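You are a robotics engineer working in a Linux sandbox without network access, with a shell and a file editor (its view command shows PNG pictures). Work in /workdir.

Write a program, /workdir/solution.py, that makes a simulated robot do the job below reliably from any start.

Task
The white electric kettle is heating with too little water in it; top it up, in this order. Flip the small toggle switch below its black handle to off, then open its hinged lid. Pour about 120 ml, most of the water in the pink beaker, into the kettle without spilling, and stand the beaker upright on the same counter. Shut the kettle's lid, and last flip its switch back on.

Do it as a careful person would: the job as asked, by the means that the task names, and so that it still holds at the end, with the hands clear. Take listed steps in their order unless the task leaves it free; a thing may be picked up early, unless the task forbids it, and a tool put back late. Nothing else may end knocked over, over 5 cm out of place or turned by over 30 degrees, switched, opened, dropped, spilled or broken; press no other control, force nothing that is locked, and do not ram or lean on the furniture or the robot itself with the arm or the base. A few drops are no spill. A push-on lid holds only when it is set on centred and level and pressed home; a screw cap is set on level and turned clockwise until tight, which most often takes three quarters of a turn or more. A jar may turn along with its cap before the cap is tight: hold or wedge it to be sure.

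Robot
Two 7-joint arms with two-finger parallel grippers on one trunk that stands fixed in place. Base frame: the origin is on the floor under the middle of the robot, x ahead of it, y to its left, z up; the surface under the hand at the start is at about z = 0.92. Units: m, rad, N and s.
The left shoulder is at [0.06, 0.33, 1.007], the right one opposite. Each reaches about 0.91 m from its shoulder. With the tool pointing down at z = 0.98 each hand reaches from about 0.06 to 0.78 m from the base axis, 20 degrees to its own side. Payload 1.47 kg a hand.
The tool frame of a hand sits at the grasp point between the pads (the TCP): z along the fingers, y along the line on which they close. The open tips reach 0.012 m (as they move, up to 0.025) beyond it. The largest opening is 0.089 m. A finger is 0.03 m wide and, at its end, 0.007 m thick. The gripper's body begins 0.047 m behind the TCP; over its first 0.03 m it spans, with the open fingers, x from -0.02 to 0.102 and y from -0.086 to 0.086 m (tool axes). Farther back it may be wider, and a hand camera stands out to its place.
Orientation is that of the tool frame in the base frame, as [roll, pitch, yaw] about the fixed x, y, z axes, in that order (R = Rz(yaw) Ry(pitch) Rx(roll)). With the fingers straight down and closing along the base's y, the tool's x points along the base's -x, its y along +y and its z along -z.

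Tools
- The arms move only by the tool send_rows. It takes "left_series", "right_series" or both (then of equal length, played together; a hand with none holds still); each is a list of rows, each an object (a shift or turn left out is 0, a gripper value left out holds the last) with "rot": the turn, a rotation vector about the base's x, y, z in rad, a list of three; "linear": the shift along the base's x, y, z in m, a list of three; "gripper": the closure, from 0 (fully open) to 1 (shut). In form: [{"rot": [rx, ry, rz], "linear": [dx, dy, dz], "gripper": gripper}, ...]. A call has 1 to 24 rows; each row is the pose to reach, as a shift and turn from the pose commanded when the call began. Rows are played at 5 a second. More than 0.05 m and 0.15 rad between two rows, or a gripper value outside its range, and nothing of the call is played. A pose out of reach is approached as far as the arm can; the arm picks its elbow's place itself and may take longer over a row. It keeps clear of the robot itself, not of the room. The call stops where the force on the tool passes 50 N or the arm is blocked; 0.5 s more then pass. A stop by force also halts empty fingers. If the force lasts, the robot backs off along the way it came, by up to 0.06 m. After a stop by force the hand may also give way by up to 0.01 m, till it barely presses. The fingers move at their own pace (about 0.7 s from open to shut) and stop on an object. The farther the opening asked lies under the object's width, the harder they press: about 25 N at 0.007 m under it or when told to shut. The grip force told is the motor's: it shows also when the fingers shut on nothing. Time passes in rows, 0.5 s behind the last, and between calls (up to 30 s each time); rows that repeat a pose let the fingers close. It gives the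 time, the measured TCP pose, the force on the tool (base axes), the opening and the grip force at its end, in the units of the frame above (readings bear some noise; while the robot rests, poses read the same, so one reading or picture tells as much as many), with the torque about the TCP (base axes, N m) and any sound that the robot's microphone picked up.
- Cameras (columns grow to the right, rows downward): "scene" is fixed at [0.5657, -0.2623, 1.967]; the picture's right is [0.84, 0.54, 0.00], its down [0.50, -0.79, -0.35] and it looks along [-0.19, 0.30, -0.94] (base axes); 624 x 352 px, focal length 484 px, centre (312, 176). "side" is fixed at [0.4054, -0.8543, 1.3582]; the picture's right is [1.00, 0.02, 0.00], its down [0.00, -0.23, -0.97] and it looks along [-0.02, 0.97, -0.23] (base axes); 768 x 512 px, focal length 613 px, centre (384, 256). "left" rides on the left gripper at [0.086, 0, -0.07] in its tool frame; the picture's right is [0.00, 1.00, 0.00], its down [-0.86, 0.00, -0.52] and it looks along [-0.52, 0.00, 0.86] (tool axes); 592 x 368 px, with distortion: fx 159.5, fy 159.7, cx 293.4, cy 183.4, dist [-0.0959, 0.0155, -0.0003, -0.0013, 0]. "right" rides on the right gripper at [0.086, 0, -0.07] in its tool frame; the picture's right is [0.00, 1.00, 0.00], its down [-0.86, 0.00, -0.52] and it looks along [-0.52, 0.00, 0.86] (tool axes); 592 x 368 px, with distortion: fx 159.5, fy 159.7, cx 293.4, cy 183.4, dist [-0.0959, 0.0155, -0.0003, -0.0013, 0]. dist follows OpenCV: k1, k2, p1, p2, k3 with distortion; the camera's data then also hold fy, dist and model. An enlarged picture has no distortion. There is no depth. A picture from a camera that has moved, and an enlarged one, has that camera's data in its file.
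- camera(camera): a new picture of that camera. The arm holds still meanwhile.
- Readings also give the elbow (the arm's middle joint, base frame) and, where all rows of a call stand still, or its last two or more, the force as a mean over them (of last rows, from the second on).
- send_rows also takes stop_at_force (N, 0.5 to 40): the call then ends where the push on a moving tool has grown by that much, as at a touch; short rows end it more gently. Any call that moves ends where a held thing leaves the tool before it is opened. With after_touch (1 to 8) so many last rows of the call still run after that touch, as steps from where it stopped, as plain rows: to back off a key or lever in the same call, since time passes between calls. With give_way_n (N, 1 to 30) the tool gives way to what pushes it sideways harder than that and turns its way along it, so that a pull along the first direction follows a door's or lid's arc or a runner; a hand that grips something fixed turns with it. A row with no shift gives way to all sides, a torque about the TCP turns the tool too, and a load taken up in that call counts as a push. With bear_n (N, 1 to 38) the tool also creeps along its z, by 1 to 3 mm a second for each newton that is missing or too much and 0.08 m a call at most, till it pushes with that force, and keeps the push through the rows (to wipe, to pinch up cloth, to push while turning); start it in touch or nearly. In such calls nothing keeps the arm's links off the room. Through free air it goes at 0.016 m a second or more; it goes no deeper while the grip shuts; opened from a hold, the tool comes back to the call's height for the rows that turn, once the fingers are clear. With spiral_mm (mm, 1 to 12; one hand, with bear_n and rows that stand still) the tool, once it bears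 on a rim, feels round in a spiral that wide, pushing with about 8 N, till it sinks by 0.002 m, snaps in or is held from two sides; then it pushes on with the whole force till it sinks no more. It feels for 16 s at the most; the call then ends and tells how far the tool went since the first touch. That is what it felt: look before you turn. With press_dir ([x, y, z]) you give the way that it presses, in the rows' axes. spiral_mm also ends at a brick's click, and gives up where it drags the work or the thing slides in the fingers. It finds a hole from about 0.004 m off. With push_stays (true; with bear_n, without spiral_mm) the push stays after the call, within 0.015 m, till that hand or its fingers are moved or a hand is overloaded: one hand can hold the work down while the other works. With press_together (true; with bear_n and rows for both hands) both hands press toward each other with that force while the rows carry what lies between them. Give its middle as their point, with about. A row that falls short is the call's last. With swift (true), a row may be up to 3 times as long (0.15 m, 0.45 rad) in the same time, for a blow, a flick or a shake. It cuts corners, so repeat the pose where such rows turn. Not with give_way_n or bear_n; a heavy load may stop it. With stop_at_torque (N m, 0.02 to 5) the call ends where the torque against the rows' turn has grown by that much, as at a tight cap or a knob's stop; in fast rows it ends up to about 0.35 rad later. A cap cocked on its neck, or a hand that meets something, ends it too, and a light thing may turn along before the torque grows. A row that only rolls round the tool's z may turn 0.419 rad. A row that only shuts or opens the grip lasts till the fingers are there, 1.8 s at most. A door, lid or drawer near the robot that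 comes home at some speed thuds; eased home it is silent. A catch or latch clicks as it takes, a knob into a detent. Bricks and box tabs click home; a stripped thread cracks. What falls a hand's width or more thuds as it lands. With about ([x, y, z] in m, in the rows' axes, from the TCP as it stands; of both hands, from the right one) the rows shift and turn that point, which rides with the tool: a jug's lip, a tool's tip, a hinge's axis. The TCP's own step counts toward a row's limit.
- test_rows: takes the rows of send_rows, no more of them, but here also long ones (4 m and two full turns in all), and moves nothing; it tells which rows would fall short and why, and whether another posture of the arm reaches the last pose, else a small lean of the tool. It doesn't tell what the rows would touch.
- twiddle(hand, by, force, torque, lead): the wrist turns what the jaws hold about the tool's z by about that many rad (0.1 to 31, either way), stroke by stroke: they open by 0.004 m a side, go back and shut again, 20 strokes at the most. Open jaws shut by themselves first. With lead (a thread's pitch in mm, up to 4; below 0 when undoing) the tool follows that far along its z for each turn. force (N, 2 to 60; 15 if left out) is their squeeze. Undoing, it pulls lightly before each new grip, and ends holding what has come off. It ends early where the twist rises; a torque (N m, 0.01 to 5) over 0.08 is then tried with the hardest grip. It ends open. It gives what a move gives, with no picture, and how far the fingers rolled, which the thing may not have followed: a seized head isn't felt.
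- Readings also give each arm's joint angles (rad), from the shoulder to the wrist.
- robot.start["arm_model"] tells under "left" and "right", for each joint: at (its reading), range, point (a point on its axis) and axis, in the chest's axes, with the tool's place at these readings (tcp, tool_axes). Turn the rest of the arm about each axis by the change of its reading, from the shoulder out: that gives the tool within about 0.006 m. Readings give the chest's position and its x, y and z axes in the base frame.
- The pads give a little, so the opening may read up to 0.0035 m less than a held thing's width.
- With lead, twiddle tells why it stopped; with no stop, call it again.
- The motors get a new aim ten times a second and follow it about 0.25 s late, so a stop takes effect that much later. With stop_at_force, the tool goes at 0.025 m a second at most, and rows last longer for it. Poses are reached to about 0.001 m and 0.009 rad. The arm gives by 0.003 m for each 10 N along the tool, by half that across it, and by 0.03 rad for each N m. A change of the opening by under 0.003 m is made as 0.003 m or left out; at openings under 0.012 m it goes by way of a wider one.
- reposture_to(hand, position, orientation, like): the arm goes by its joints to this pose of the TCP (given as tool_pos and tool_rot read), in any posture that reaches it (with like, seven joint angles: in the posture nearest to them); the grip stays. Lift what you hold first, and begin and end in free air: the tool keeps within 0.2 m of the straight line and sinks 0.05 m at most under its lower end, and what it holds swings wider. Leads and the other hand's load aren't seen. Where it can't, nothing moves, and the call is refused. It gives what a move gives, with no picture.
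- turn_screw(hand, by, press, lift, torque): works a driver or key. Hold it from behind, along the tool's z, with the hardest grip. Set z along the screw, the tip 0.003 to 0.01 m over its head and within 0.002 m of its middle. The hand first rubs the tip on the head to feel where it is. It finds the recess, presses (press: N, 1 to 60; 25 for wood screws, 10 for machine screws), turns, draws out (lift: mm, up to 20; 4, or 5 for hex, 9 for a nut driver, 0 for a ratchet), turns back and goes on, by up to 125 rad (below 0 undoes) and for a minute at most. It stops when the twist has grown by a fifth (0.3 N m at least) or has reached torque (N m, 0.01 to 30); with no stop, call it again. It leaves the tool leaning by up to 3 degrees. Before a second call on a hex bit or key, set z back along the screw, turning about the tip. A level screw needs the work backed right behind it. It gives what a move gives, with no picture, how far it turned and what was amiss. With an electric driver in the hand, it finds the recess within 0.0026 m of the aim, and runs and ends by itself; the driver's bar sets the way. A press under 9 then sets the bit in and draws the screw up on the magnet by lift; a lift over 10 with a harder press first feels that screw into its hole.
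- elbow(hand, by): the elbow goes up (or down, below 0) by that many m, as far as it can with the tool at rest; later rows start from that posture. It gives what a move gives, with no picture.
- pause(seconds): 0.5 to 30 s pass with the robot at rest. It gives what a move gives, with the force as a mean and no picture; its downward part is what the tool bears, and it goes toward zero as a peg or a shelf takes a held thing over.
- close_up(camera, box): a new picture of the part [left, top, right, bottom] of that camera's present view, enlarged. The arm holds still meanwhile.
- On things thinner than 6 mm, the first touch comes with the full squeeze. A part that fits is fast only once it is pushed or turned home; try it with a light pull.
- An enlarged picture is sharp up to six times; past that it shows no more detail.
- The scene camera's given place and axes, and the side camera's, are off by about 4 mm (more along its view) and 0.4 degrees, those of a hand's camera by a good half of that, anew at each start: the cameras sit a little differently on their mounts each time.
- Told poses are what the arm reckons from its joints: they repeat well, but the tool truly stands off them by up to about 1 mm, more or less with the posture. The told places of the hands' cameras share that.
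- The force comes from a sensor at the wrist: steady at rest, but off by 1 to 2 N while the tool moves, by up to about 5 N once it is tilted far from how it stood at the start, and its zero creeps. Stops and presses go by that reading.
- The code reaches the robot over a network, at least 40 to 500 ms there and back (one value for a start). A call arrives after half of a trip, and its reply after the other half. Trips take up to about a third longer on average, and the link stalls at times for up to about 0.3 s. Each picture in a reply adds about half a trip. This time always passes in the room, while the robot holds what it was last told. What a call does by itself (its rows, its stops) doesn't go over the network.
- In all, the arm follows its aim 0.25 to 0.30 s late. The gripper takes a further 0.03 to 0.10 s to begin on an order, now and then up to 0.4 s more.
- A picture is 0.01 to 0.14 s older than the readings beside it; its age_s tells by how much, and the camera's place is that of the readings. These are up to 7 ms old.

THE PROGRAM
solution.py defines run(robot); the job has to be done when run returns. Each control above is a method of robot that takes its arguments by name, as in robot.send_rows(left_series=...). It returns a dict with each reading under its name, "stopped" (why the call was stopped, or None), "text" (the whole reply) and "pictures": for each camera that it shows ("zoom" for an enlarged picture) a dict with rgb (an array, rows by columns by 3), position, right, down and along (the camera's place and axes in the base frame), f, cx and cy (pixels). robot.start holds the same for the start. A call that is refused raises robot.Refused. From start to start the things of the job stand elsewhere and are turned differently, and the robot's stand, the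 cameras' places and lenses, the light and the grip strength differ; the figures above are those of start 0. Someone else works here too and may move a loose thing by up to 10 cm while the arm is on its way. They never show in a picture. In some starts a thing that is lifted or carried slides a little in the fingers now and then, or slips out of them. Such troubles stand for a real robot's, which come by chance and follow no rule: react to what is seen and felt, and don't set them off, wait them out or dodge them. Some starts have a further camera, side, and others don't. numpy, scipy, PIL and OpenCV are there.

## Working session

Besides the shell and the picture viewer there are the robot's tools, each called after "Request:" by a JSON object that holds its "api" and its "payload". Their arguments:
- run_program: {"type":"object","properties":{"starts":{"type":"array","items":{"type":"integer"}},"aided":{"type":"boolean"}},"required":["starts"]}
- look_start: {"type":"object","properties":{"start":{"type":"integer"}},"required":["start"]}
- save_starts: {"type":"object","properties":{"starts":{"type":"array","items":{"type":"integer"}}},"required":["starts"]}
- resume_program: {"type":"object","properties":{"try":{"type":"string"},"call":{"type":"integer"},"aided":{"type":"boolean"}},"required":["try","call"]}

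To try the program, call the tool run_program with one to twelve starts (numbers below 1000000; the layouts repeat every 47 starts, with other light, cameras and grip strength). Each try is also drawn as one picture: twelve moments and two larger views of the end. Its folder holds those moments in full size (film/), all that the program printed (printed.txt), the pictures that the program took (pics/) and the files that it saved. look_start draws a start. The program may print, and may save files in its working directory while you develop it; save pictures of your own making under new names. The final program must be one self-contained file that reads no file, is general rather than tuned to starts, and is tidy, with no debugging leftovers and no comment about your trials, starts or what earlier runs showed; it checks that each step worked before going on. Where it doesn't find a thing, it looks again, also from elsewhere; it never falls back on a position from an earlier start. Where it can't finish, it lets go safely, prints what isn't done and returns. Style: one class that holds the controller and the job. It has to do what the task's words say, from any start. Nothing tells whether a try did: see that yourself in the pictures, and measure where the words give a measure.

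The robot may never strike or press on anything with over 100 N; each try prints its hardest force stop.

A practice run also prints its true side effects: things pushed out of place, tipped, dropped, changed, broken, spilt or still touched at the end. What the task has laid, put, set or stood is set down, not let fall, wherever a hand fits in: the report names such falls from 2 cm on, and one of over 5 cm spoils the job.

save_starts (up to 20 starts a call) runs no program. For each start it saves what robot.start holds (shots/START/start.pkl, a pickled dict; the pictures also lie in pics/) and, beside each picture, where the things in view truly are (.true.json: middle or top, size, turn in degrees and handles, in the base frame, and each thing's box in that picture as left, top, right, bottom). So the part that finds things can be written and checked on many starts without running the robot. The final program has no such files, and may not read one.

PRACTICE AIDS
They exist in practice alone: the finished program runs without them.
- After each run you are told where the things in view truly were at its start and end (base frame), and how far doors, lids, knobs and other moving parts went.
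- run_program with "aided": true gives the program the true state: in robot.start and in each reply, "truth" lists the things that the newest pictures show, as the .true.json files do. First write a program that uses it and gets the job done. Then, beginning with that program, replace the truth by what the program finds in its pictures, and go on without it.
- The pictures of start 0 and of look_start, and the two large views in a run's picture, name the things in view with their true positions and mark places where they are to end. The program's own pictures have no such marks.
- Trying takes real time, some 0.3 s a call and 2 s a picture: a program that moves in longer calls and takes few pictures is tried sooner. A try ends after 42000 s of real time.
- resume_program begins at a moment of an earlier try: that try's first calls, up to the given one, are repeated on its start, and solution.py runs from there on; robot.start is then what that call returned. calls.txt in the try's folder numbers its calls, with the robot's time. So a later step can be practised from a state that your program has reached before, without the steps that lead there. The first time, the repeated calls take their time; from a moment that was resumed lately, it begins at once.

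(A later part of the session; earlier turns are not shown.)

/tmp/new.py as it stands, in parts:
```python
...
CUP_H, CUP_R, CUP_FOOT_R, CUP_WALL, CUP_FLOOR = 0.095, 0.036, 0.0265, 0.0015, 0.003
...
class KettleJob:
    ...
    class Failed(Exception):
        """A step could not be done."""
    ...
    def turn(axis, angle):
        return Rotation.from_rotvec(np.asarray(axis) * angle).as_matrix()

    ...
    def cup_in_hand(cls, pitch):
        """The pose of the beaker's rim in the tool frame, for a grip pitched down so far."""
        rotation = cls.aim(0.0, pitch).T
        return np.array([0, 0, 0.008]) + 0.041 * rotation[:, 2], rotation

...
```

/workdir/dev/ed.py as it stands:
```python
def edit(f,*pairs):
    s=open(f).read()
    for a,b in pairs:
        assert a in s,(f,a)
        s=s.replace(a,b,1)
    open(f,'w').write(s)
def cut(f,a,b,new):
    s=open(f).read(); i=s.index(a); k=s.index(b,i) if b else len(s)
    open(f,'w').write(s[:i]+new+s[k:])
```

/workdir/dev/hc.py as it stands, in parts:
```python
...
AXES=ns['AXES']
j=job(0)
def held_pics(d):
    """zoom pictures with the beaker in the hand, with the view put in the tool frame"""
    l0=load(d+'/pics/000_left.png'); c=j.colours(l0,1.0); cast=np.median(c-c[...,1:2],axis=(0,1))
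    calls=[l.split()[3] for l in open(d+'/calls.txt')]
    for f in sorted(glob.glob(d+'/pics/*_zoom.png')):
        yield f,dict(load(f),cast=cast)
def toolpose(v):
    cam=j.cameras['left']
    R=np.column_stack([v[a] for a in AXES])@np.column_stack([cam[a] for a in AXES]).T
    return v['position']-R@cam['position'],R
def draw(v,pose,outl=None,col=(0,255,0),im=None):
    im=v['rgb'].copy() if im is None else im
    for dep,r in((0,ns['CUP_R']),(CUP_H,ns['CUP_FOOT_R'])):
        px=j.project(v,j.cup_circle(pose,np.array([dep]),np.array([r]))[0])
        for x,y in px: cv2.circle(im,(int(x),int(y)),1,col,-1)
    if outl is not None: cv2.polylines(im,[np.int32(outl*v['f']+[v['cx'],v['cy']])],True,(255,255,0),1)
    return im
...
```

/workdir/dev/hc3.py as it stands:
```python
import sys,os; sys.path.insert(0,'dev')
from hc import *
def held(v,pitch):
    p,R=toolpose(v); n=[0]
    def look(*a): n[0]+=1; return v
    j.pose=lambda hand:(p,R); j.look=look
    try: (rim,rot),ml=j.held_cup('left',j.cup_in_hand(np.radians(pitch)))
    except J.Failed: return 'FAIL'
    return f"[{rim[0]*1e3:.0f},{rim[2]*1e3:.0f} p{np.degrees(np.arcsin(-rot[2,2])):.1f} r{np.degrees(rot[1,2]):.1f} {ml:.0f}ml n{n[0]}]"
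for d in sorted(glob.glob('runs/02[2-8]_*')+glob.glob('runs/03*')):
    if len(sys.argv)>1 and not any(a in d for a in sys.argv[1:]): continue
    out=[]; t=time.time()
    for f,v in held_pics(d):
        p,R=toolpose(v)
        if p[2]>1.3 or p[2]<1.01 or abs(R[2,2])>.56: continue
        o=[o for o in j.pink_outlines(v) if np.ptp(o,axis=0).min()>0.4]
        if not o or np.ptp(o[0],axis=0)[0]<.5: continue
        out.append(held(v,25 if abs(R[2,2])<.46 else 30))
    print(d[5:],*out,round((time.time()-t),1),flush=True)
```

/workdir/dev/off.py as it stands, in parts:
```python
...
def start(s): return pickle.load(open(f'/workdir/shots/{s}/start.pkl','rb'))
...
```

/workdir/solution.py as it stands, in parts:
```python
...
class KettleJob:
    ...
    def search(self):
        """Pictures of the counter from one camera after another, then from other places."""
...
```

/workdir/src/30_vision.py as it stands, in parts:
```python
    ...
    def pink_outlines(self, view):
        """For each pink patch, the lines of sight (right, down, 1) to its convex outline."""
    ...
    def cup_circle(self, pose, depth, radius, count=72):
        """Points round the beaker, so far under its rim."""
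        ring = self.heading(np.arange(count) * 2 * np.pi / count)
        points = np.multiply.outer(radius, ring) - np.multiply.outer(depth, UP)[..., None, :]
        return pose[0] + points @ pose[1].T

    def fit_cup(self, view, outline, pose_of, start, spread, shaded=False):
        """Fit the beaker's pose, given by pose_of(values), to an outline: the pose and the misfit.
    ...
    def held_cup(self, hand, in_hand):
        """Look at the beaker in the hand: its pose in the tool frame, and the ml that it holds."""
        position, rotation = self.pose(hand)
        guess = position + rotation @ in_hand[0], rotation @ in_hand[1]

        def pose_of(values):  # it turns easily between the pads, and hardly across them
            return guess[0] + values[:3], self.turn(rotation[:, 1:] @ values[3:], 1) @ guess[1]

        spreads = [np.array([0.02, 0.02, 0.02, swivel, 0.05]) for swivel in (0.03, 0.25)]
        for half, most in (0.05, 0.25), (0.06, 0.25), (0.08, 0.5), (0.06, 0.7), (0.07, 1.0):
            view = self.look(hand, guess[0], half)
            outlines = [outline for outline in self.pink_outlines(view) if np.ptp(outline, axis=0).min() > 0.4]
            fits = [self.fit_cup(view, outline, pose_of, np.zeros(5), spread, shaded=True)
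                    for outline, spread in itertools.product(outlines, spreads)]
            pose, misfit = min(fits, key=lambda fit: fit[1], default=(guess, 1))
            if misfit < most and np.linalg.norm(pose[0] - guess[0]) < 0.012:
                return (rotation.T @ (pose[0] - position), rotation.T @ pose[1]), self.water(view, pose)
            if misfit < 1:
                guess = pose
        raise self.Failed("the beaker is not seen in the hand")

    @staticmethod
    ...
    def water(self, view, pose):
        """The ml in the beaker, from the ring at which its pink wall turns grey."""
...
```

```bash
cd /workdir && cat > /tmp/v.py <<'E'
import sys,os; sys.path.insert(0,'dev')
from hc import *
ims=[]
for f,v in held_pics('runs/028_start71137'):
    p,R=toolpose(v)
    if p[2]>1.3 or p[2]<1.01 or abs(R[2,2])>.56: continue
    o=[o for o in j.pink_outlines(v) if np.ptp(o,axis=0).min()>0.4]
    if not o or np.ptp(o[0],axis=0)[0]<.5: continue
    g=j.cup_in_hand(np.radians(25)); guess=(p+R@g[0],R@g[1])
    pose_of=lambda x:(guess[0]+x[:3],j.turn(R[:,1:]@x[3:],1)@guess[1])
    fits=[j.fit_cup(v,o[0],pose_of,np.zeros(5),np.array([.02,.02,.02,s,.05]),shaded=True) for s in(.03,.25)]
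    print(f,[round(x[1],2) for x in fits],len(o))
    pose=min(fits,key=lambda x:x[1])[0]
    ims.append(cv2.resize(draw(v,pose,o[0]),(520,323)))
Image.fromarray(np.vstack([np.hstack(ims[i:i+3]) for i in (1,4)])).save('/tmp/t.png')
E
python /tmp/v.py
```

```text
runs/028_start71137/pics/069_zoom.png [np.float64(0.06), np.float64(0.06)] 1
runs/028_start71137/pics/073_zoom.png [np.float64(0.73), np.float64(0.05)] 2
runs/028_start71137/pics/074_zoom.png [np.float64(0.55), np.float64(0.05)] 2
runs/028_start71137/pics/075_zoom.png [np.float64(0.41), np.float64(0.08)] 1
runs/028_start71137/pics/079_zoom.png [np.float64(0.67), np.float64(0.92)] 1
runs/028_start71137/pics/080_zoom.png [np.float64(0.93), np.float64(1.1)] 2
runs/028_start71137/pics/084_zoom.png [np.float64(0.59), np.float64(0.04)] 1
runs/028_start71137/pics/106_zoom.png [np.float64(0.06), np.float64(0.06)] 1
runs/028_start71137/pics/109_zoom.png [np.float64(0.07), np.float64(0.06)] 1
runs/028_start71137/pics/113_zoom.png [np.float64(0.05), np.float64(0.06)] 1
runs/028_start71137/pics/119_zoom.png [np.float64(0.06), np.float64(0.06)] 1
runs/028_start71137/pics/123_zoom.png [np.float64(0.06), np.float64(0.05)] 1
```

View /tmp/t.png

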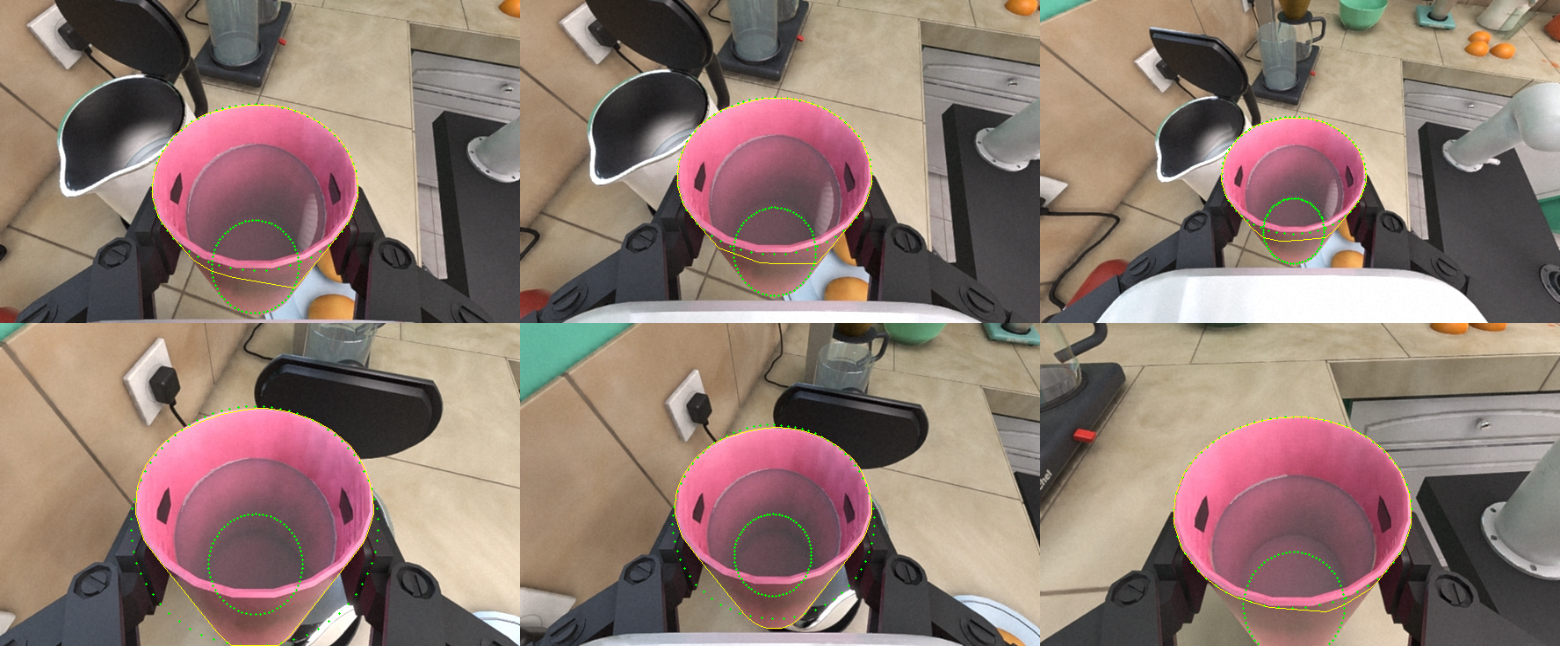

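```bash
cd /workdir && cat > /tmp/e.py <<'E'
import sys; sys.path.insert(0,'dev')
from ed import *
f='src/30_vision.py'
cut(f,'''        def pose_of(values):  # it turns''','''        raise self.Failed("the beaker is not seen in the hand")''','''        def pose_of(values):
            return guess[0] + values[:3], self.turn(rotation[:, 1:] @ values[3:], 1) @ guess[1]

        swivels = np.outer([0, -0.15, 0.15, -0.3, 0.3, -0.45], [0, 0, 0, 1, 0])  # between the pads
        spread = np.array([0.02, 0.02, 0.02, 0.04, 0.04])
        for half, most in (0.05, 0.25), (0.06, 0.25), (0.08, 0.5), (0.06, 0.7), (0.07, 1.0):
            view = self.look(hand, guess[0], half)
            fits = [self.fit_cup(view, outline, pose_of, swivel, spread, shaded=True)
                    for outline in self.pink_outlines(view) if np.ptp(outline, axis=0).min() > 0.4
                    for swivel in swivels]
            pose, misfit = min(fits, key=lambda fit: max(fit[1], 0.12), default=(guess, 1))
            if misfit < most and np.linalg.norm(pose[1][:, 2] - guess[1][:, 2]) < 0.3 * most:
                return (rotation.T @ (pose[0] - position), rotation.T @ pose[1]), self.water(view, pose)
            if misfit < 1:
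                guess = pose
''')
E
python /tmp/e.py; python dev/hc3.py 71137 309198 022_start30 025_ 024_start5748 024_start145 030_; cat > dev/hc4.py <<'E'
import sys,os; sys.path.insert(0,'dev')
from hc import *
rng=np.random.default_rng(1)
v=[v for f,v in held_pics('runs/028_start71137') if '109_' in f][0]
p,R=toolpose(v); axes=np.column_stack([v[a] for a in AXES]); j.pose=lambda h:(p,R); j.water=lambda *a:0
g=j.cup_in_hand(np.radians(25)); bad=0; errs=[]
for k in range(150):
    tilt=rng.uniform(-.6,.45); slide=rng.uniform(-.025,.012); side=rng.uniform(-.008,.012); mode=k%3
    rot=j.turn([0,1,0],tilt)@g[1]; rim=np.array([0,0,.008+side])+(.037+slide)*rot[:,2]
    pose=(p+R@rim,R@rot@j.turn([0,0,1],rng.uniform(0,1)))
    dep=np.linspace(0,[0,rng.uniform(.005,.06),CUP_H][mode],12)
    pts=j.cup_circle(pose,dep,ns['CUP_R']+(ns['CUP_FOOT_R']-ns['CUP_R'])*dep/CUP_H,20).reshape(-1,3)
    loc=(pts-v['position'])@axes; xy=loc[:,:2]/loc[:,2:]
    xy=xy[xy[:,1]<.72]+rng.normal(0,.001,2)   # gripper body
    o=cv2.convexHull(np.float32(xy))[:,0]; n=[0]
    def look(*a): n[0]+=1; return v
    j.look=look; j.pink_outlines=lambda view:[o]
    try:
        (r,ro),_=j.held_cup('left',g); e=(np.linalg.norm(r-rim)*1e3,np.degrees(np.linalg.norm(ro[:,2]-rot[:,2])))
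    except J.Failed: e=(99,99)
    errs.append(e)
    if e[0]>3 or e[1]>4: print(mode,round(np.degrees(tilt)),round(slide*1e3),round(side*1e3),np.round(e,1),n)
print(np.percentile(errs,[50,90],axis=0))
E
python dev/hc4.py
```

```text
022_start30 [34,-6 p29.7 r-0.1 152ml n1] [35,-6 p29.5 r0.5 152ml n1] [21,1 p27.8 r-1.5 154ml n1] [22,1 p26.7 r-2.6 153ml n1] [22,1 p26.9 r-2.7 152ml n1] [23,4 p27.4 r-2.9 36ml n1] [23,4 p25.9 r-2.9 38ml n1] 2.2
024_start145 [30,65 p24.8 r0.2 153ml n1] [40,-9 p24.9 r0.4 153ml n1] [40,-9 p25.3 r0.4 153ml n1] [40,-9 p25.3 r0.4 153ml n1] [40,-9 p25.4 r0.6 32ml n1] [40,-9 p24.9 r0.5 29ml n1] 1.9
024_start5748 [37,-3 p21.6 r-0.2 156ml n1] [39,-1 p18.8 r0.6 155ml n2] [39,-1 p18.6 r0.4 154ml n2] [39,-1 p18.6 r0.5 30ml n2] [39,-1 p18.0 r0.1 27ml n2] 2.2
025_start8153 [6,1 p24.4 r0.2 157ml n1] [32,-5 p24.9 r0.1 153ml n1] [32,-5 p25.2 r0.2 154ml n1] [33,-5 p24.9 r0.2 154ml n1] [33,-5 p24.8 r0.0 30ml n1] [32,-5 p25.0 r0.0 29ml n1] 1.6
025_start8953 [28,63 p24.9 r-0.5 152ml n1] [29,65 p24.7 r0.0 152ml n1] [16,3 p24.9 r0.2 153ml n1] [37,-9 p24.9 r0.0 154ml n1] [37,-9 p25.3 r0.1 153ml n1] [37,-9 p25.0 r0.0 153ml n1] [37,-9 p25.1 r0.0 28ml n1] [37,-9 p25.0 r-0.1 31ml n1] 2.2
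026_start71137 [22,1 p9.4 r-0.1 151ml n2] [22,1 p9.3 r-0.3 152ml n2] [22,0 p9.0 r-0.2 151ml n2] [22,1 p9.5 r-0.2 150ml n2] [22,1 p9.5 r-0.0 151ml n2] [22,1 p9.6 r0.2 154ml n2] [22,1 p9.4 r-0.4 152ml n2] [33,-7 p24.9 r-0.3 153ml n1] [33,-7 p25.7 r0.1 154ml n1] [33,-8 p25.1 r-0.2 153ml n1] [33,-7 p25.1 r-0.2 28ml n1] [43,-6 p19.1 r-0.1 31ml n2] [43,-6 p19.0 r-0.3 30ml n2] 4.6
027_start309198 [-2,10 p33.5 r1.3 155ml n2] [36,-6 p24.7 r-0.5 154ml n1] [36,-7 p25.0 r-0.6 154ml n1] [36,-7 p24.9 r-0.5 154ml n1] [36,-6 p24.8 r-0.6 29ml n1] [40,-6 p22.1 r0.0 34ml n1] 1.8
028_start71137 [34,-6 p24.8 r-0.4 153ml n1] [25,3 p11.1 r0.3 154ml n2] [25,3 p10.9 r0.2 154ml n2] [25,3 p12.2 r0.3 158ml n2] [26,3 p10.1 r-0.2 152ml n2] [26,3 p10.1 r0.0 154ml n2] [25,3 p10.6 r-0.1 154ml n2] [33,-7 p25.0 r-0.5 154ml n1] [33,-7 p25.4 r-0.3 154ml n1] [33,-7 p25.2 r-0.3 153ml n1] [33,-7 p25.2 r-0.5 29ml n1] [33,-7 p24.9 r-0.4 30ml n1] 4.5
030_start4701 [34,-6 p29.4 r-0.0 153ml n1] [34,-6 p29.3 r-0.2 154ml n1] [35,-3 p25.1 r-0.6 154ml n1] [35,-4 p25.3 r-0.5 154ml n1] [35,-4 p25.3 r-0.4 153ml n1] [35,-4 p25.3 r-0.4 29ml n1] [35,-3 p25.2 r-0.5 30ml n1] 2.0
030_start71137 [22,2 p8.6 r-0.5 152ml n2] [22,1 p8.6 r-0.5 150ml n2] [22,1 p8.2 r-0.6 150ml n2] [22,1 p8.5 r-0.6 149ml n2] [22,1 p8.7 r-0.5 151ml n2] 1.9
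030_start9468 [35,-11 p28.8 r0.7 152ml n1] [34,-11 p28.9 r0.1 152ml n1] [35,-9 p24.6 r0.2 153ml n1] [35,-9 p24.8 r0.5 154ml n1] [35,-9 p24.5 r0.2 154ml n1] [35,-9 p24.4 r0.1 33ml n1] [35,-9 p24.3 r0.2 28ml n1] 2.3
2 21 -24 3 [ 2.3 10.2] [2]
0 12 -6 -5 [1.4 5.3] [2]
2 24 -2 6 [1.8 6.9] [3]
0 -30 11 3 [99 99] [5]
1 22 -24 -6 [ 3.3 14.4] [2]
2 21 0 6 [ 3.1 10.3] [2]
0 -27 5 9 [99 99] [5]
2 21 -6 -2 [ 3.6 12.1] [2]
0 23 11 5 [1.9 5.6] [2]
0 24 -15 6 [ 2.8 12.6] [2]
1 19 -17 3 [1.8 7.7] [2]
2 25 2 9 [ 4.  14.3] [2]
0 21 10 4 [ 4.1 12.1] [2]
1 17 -9 -8 [2.6 8.8] [2]
1 22 -19 8 [ 2.1 10.1] [2]
2 14 -13 -1 [1.2 4.6] [2]
0 14 -10 1 [1.2 4.1] [2]
1 21 -20 11 [1.7 8. ] [2]
1 -31 6 7 [99 99] [5]
0 24 5 9 [2.  6.7] [3]
0 25 8 3 [1.8 6.6] [2]
1 22 -2 1 [1.3 4.3] [2]
1 20 -24 -2 [ 2.4 10.5] [2]
1 25 -11 10 [ 3.  13.1] [2]
[[0.42182267 0.43427988]
 [1.87959602 7.75730928]]
```

```bash
cd /workdir && sed -i 's/np.ptp(outline, axis=0).min() > 0.4/np.ptp(outline, axis=0).max() > 0.4/' src/30_vision.py && python dev/hc4.py | grep -c "99 99"; python dev/hc3.py 028_ 309198; cat src/*.py dev/d1.py > solution.py; cat src/*.py | awk 'length>110'
```

```text
0
027_start309198 [-2,10 p33.5 r1.3 155ml n2] [36,-6 p24.7 r-0.5 154ml n1] [36,-7 p25.0 r-0.6 154ml n1] [36,-7 p24.9 r-0.5 154ml n1] [36,-6 p24.8 r-0.6 29ml n1] [40,-6 p22.1 r0.0 34ml n1] 2.1
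028_start71137 [34,-6 p24.8 r-0.4 153ml n1] [25,3 p11.1 r0.3 154ml n2] [25,3 p10.9 r0.2 154ml n2] [25,3 p12.2 r0.3 158ml n2] [26,3 p10.1 r-0.2 152ml n2] [26,3 p10.1 r0.0 154ml n2] [25,3 p10.6 r-0.1 154ml n2] [33,-7 p25.0 r-0.5 154ml n1] [33,-7 p25.4 r-0.3 154ml n1] [33,-7 p25.2 r-0.3 153ml n1] [33,-7 p25.2 r-0.5 29ml n1] [33,-7 p24.9 r-0.4 30ml n1] 5.1
```

Request:
{"api": "run_program", "payload": {"starts": [71137,309198], "aided": true}}

```text
start 71137: the program ran to its end; ended at 268 s after 141 calls; force stops 0; side effects: none; picture: runs/031_start71137/film.png
truly, at the start (base frame, m): electric kettle switch middle [0.614, -0.037, 0.949], turned to 14.0 degrees (shut 0.0, open 14.0); electric kettle lid middle [0.711, 0.015, 1.135], turned to -0.0 degrees (shut 0.0, open 82.0); pink plastic beaker middle [0.422, -0.183, 0.968], turned 151.0 degrees; electric kettle middle [0.71, -0.013, 1.034], turned -90.0 degrees; street counter top [0.45, 0.15, 0.92], turned 90.0 degrees; bread roll middle [0.446, 0.118, 0.944]; bread roll middle [0.451, 0.045, 0.944]; enamel plate middle [0.45, 0.08, 0.929], turned 90.0 degrees
truly, at the end (base frame, m): electric kettle switch middle [0.617, -0.042, 0.949], turned to 14.0 degrees (shut 0.0, open 14.0); electric kettle lid middle [0.711, 0.014, 1.135], turned to -0.0 degrees (shut 0.0, open 82.0); pink plastic beaker middle [0.426, -0.179, 0.968], turned 155.0 degrees; electric kettle middle [0.711, -0.014, 1.034], turned -88.0 degrees; street counter top [0.45, 0.15, 0.92], turned 90.0 degrees
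truly, parts that move: electric kettle switch turns from 0 (shut) to 14 (open) degrees: 14 at the start, -0 to 14 on the way, 14 at the end; electric kettle lid turns from 0 (shut) to 82 (open) degrees: -0 at the start, -0 to 81.9 on the way, -0 at the end; lowest louvre of the street window turns from 0 (shut) to 70 (open) degrees: 35 at the start, 35 to 35 on the way, 35 at the end; second louvre of the street window turns from 0 (shut) to 70 (open) degrees: 35 at the start, 35 to 35 on the way, 35 at the end; coffee maker switch turns from 0 (shut) to 44 (open) degrees: -0 at the start, -0 to -0 on the way, -0 at the end; third street counter drawer slides from 0 (shut) to 370 (open) mm: 0 at the start, 0 to 0 on the way, 0 at the end; sandwich press switch turns from -7 (shut) to 7 (open) degrees: -7 at the start, -7 to -7 on the way, -7 at the end; sandwich press lid turns from 0 (shut) to 100 (open) degrees: -0 at the start, -0 to -0 on the way, -0 at the end
off 33.6
62 slid [ 0.0218 -0.0003  0.001 ]
65 slid [ 0.0201 -0.0002  0.0018]
Done: 125 ml poured.

start 309198: the program ran to its end; ended at 219 s after 117 calls; force stops 0; side effects: none; picture: runs/031_start309198/film.png
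truly, at the start (base frame, m): electric kettle switch middle [0.564, -0.037, 0.949], turned to 14.0 degrees (shut 0.0, open 14.0); electric kettle lid middle [0.661, 0.015, 1.135], turned to -0.0 degrees (shut 0.0, open 82.0); pink plastic beaker middle [0.444, -0.276, 0.968], turned -86.0 degrees; electric kettle middle [0.66, -0.013, 1.034], turned -90.0 degrees; street counter top [0.4, 0.15, 0.92], turned 90.0 degrees; bread roll middle [0.396, 0.118, 0.944]; bread roll middle [0.401, 0.045, 0.944]; enamel plate middle [0.4, 0.08, 0.929], turned 90.0 degrees
truly, at the end (base frame, m): electric kettle switch middle [0.568, -0.041, 0.949], turned to 14.0 degrees (shut 0.0, open 14.0); electric kettle lid middle [0.662, 0.014, 1.135], turned to -0.0 degrees (shut 0.0, open 82.0); pink plastic beaker middle [0.441, -0.273, 0.968], turned -82.0 degrees; electric kettle middle [0.662, -0.014, 1.034], turned -88.0 degrees; street counter top [0.4, 0.15, 0.92], turned 90.0 degrees
truly, parts that move: electric kettle switch turns from 0 (shut) to 14 (open) degrees: 14 at the start, -0 to 14 on the way, 14 at the end; electric kettle lid turns from 0 (shut) to 82 (open) degrees: -0 at the start, -0 to 81.9 on the way, -0 at the end; lowest louvre of the street window turns from 0 (shut) to 70 (open) degrees: 35 at the start, 35 to 35 on the way, 35 at the end; sandwich press switch turns from -7 (shut) to 7 (open) degrees: -7 at the start, -7 to -7 on the way, -7 at the end; coffee maker switch turns from 0 (shut) to 44 (open) degrees: -0 at the start, -0 to -0 on the way, -0 at the end; third street counter drawer slides from 0 (shut) to 370 (open) mm: 0 at the start, 0 to 0 on the way, 0 at the end; sandwich press lid turns from 0 (shut) to 100 (open) degrees: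 -0 at the start, -0 to -0 on the way, -0 at the end; street window lever turns from 0 (shut) to 70 (open) degrees: 35 at the start, 35 to 35 on the way, 35 at the end
off 33.9
Done: 124 ml poured.
```

```bash
cd /workdir; cat src/*.py > solution.py; for d in runs/031_*; do echo $d; grep -E "check_cup|turn_paddle|heard|RAISED|REFUSED|OFF|STOP|release" $d/log.txt | cut -c1-190; done
```

```text
runs/031_start309198
16 t 23.9 heard  click
16 t 23.9 turn_paddle l None [0.5546, -0.0436, 0.9683] F [1.2, -0.4, -4.4] w 0.0259 K [0.661, -0.013] -90.0 0 lid -0.0 sw -0.0 cup [0.444, -0.276, 0.968] 0
58 t 100.1 check_cup [ 0.0338 -0.0016 -0.0079] [ 0.9083  0.0028 -0.4183] 153.0
62 t 108.9 check_cup [ 0.0343 -0.0009 -0.0064] [ 0.9097  0.0133 -0.4151] 153.8
65 t 113.8 check_cup [ 0.0348 -0.0013 -0.0068] [ 0.9097  0.0147 -0.4151] 153.0
70 t 127.6 check_cup [ 0.0348 -0.0011 -0.0066] [ 0.9111  0.0136 -0.412 ] 29.3
73 t 135.4 check_cup [ 0.0342 -0.0012 -0.0071] [ 0.9113  0.0118 -0.4117] 31.4
75 t 142.4 STOP send_rows stopped in row 23 (left hand): the force on the tool changed by as much as was asked; the commanded pose now lies on the row's line, as far along as the tool got
77 t 146.5 release r None [0.3019, -0.3665, 1.5651] F [0.3, -0.1, 0.0] w 0.0443 K [0.662, -0.013] -90.0 0 lid 81.9 sw 0.0 cup [0.441, -0.273, 0.968] 0
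81 t 153.4 OFF right [ 0.35 -0.35 -0.18  1.7   0.07  0.4   0.62] [-1.059 -0.541  0.71   1.606  1.157  0.74   0.005]
89 t 172.7 heard  click
109 t 205.3 heard  click
109 t 205.3 turn_paddle l None [0.5586, -0.0465, 0.955] F [0.5, 0.6, 1.4] w 0.0259 K [0.662, -0.014] -88.0 0 lid -0.0 sw 14.0 cup [0.441, -0.273, 0.968] 0
runs/031_start71137
16 t 24.9 heard  click
16 t 24.9 turn_paddle l None [0.6049, -0.0421, 0.9699] F [0.2, 4.0, -0.2] w 0.026 K [0.71, -0.013] -90.0 0 lid -0.0 sw -0.0 cup [0.422, -0.183, 0.968] 0
58 t 102.4 check_cup [ 0.0342 -0.0004 -0.009 ] [ 0.9075 -0.0062 -0.42  ] 153.8
62 t 110.3 check_cup [ 0.0218 -0.0003  0.001 ] [ 0.9914 -0.0101 -0.1305] 147.5
65 t 116.9 check_cup [ 0.0201 -0.0002  0.0018] [ 0.9901 -0.0071 -0.14  ] 155.2
67 t 124.0 STOP send_rows stopped in row 22 (left hand): the force on the tool changed by as much as was asked; the commanded pose now lies on the row's line, as far along as the tool got
69 t 128.3 release r None [0.3023, -0.3665, 1.5642] F [0.0, -0.4, 0.5] w 0.0448 K [0.711, -0.013] -89.0 0 lid 81.9 sw 0.0 cup [0.425, -0.18, 0.968] 0
83 t 149.5 check_cup [ 0.034  -0.0004 -0.0082] [ 0.91   -0.0048 -0.4147] 153.8
86 t 157.2 check_cup [ 0.0336  0.0003 -0.0081] [ 0.9069  0.003  -0.4213] 153.0
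89 t 162.7 check_cup [ 0.0338  0.0001 -0.0085] [ 0.9075 -0.0005 -0.42  ] 153.0
94 t 176.8 check_cup [ 0.0342  0.0001 -0.0084] [ 0.9093 -0.0026 -0.4161] 28.3
97 t 184.5 check_cup [ 0.0338 -0.0002 -0.0087] [ 0.9107 -0.0044 -0.413 ] 28.8
99 t 191.3 STOP send_rows stopped in row 21 (left hand): the force on the tool changed by as much as was asked; the commanded pose now lies on the row's line, as far along as the tool got
101 t 195.5 release r None [0.3023, -0.3665, 1.5642] F [0.1, -0.3, 0.6] w 0.0448 K [0.711, -0.013] -89.0 0 lid 81.9 sw 0.0 cup [0.43, -0.176, 0.968] 0
111 t 217.8 heard  click
135 t 257.0 heard  click
135 t 257.0 turn_paddle l None [0.6052, -0.0476, 0.9527] F [0.0, -1.1, 0.5] w 0.026 K [0.711, -0.014] -87.0 0 lid -0.0 sw 13.9 cup [0.43, -0.176, 0.968] 0
```

```bash
cd /workdir && cat src/*.py > solution.py && cp solution.py dev/final_b.py && python -m py_compile solution.py && grep -n "def held_cup" -A24 solution.py; python - <<'E'
import glob,re
used={int(re.search(r'start(\d+)',d).group(1)) for d in glob.glob('/workdir/runs/*')}
c=[452036,499649,547263,594876,642488,690100,880521,928134,975747,14321,38213,92517]
print([(s,s%47,s in used) for s in c]); print(sorted({s%47 for s in used}))
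E
```

```text
619:    def held_cup(self, hand, in_hand):
620-        """Look at the beaker in the hand: its pose in the tool frame, and the ml that it holds."""
621-        position, rotation = self.pose(hand)
622-        guess = position + rotation @ in_hand[0], rotation @ in_hand[1]
623-
624-        def pose_of(values):
625-            return guess[0] + values[:3], self.turn(rotation[:, 1:] @ values[3:], 1) @ guess[1]
626-
627-        swivels = np.outer([0, -0.15, 0.15, -0.3, 0.3, -0.45], [0, 0, 0, 1, 0])  # between the pads
628-        spread = np.array([0.02, 0.02, 0.02, 0.04, 0.04])
629-        for half, most in (0.05, 0.25), (0.06, 0.25), (0.08, 0.5), (0.06, 0.7), (0.07, 1.0):
630-            view = self.look(hand, guess[0], half)
631-            fits = [self.fit_cup(view, outline, pose_of, swivel, spread, shaded=True)
632-                    for outline in self.pink_outlines(view) if np.ptp(outline, axis=0).max() > 0.4
633-                    for swivel in swivels]
634-            pose, misfit = min(fits, key=lambda fit: max(fit[1], 0.12), default=(guess, 1))
635-            if misfit < most and np.linalg.norm(pose[1][:, 2] - guess[1][:, 2]) < 0.3 * most:
636-                return (rotation.T @ (pose[0] - position), rotation.T @ pose[1]), self.water(view, pose)
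637-            if misfit < 1:
638-                guess = pose
639-        raise self.Failed("the beaker is not seen in the hand")
640-
641-    @staticmethod
642-    def bore(depth):
643-        """The beaker's inner radius so far under its rim."""
[(452036, 37, False), (499649, 39, False), (547263, 42, False), (594876, 44, False), (642488, 45, False), (690100, 46, False), (880521, 23, False), (928134, 25, False), (975747, 27, False), (14321, 33, False), (38213, 2, False), (92517, 21, False)]
[0, 1, 2, 3, 4, 5, 6, 7, 9, 10, 11, 12, 13, 14, 15, 16, 17, 18, 19, 20, 21, 22, 23, 24, 25, 26, 27, 28, 29, 30, 31, 32, 33, 34, 35, 36, 38, 40, 41, 43]
```

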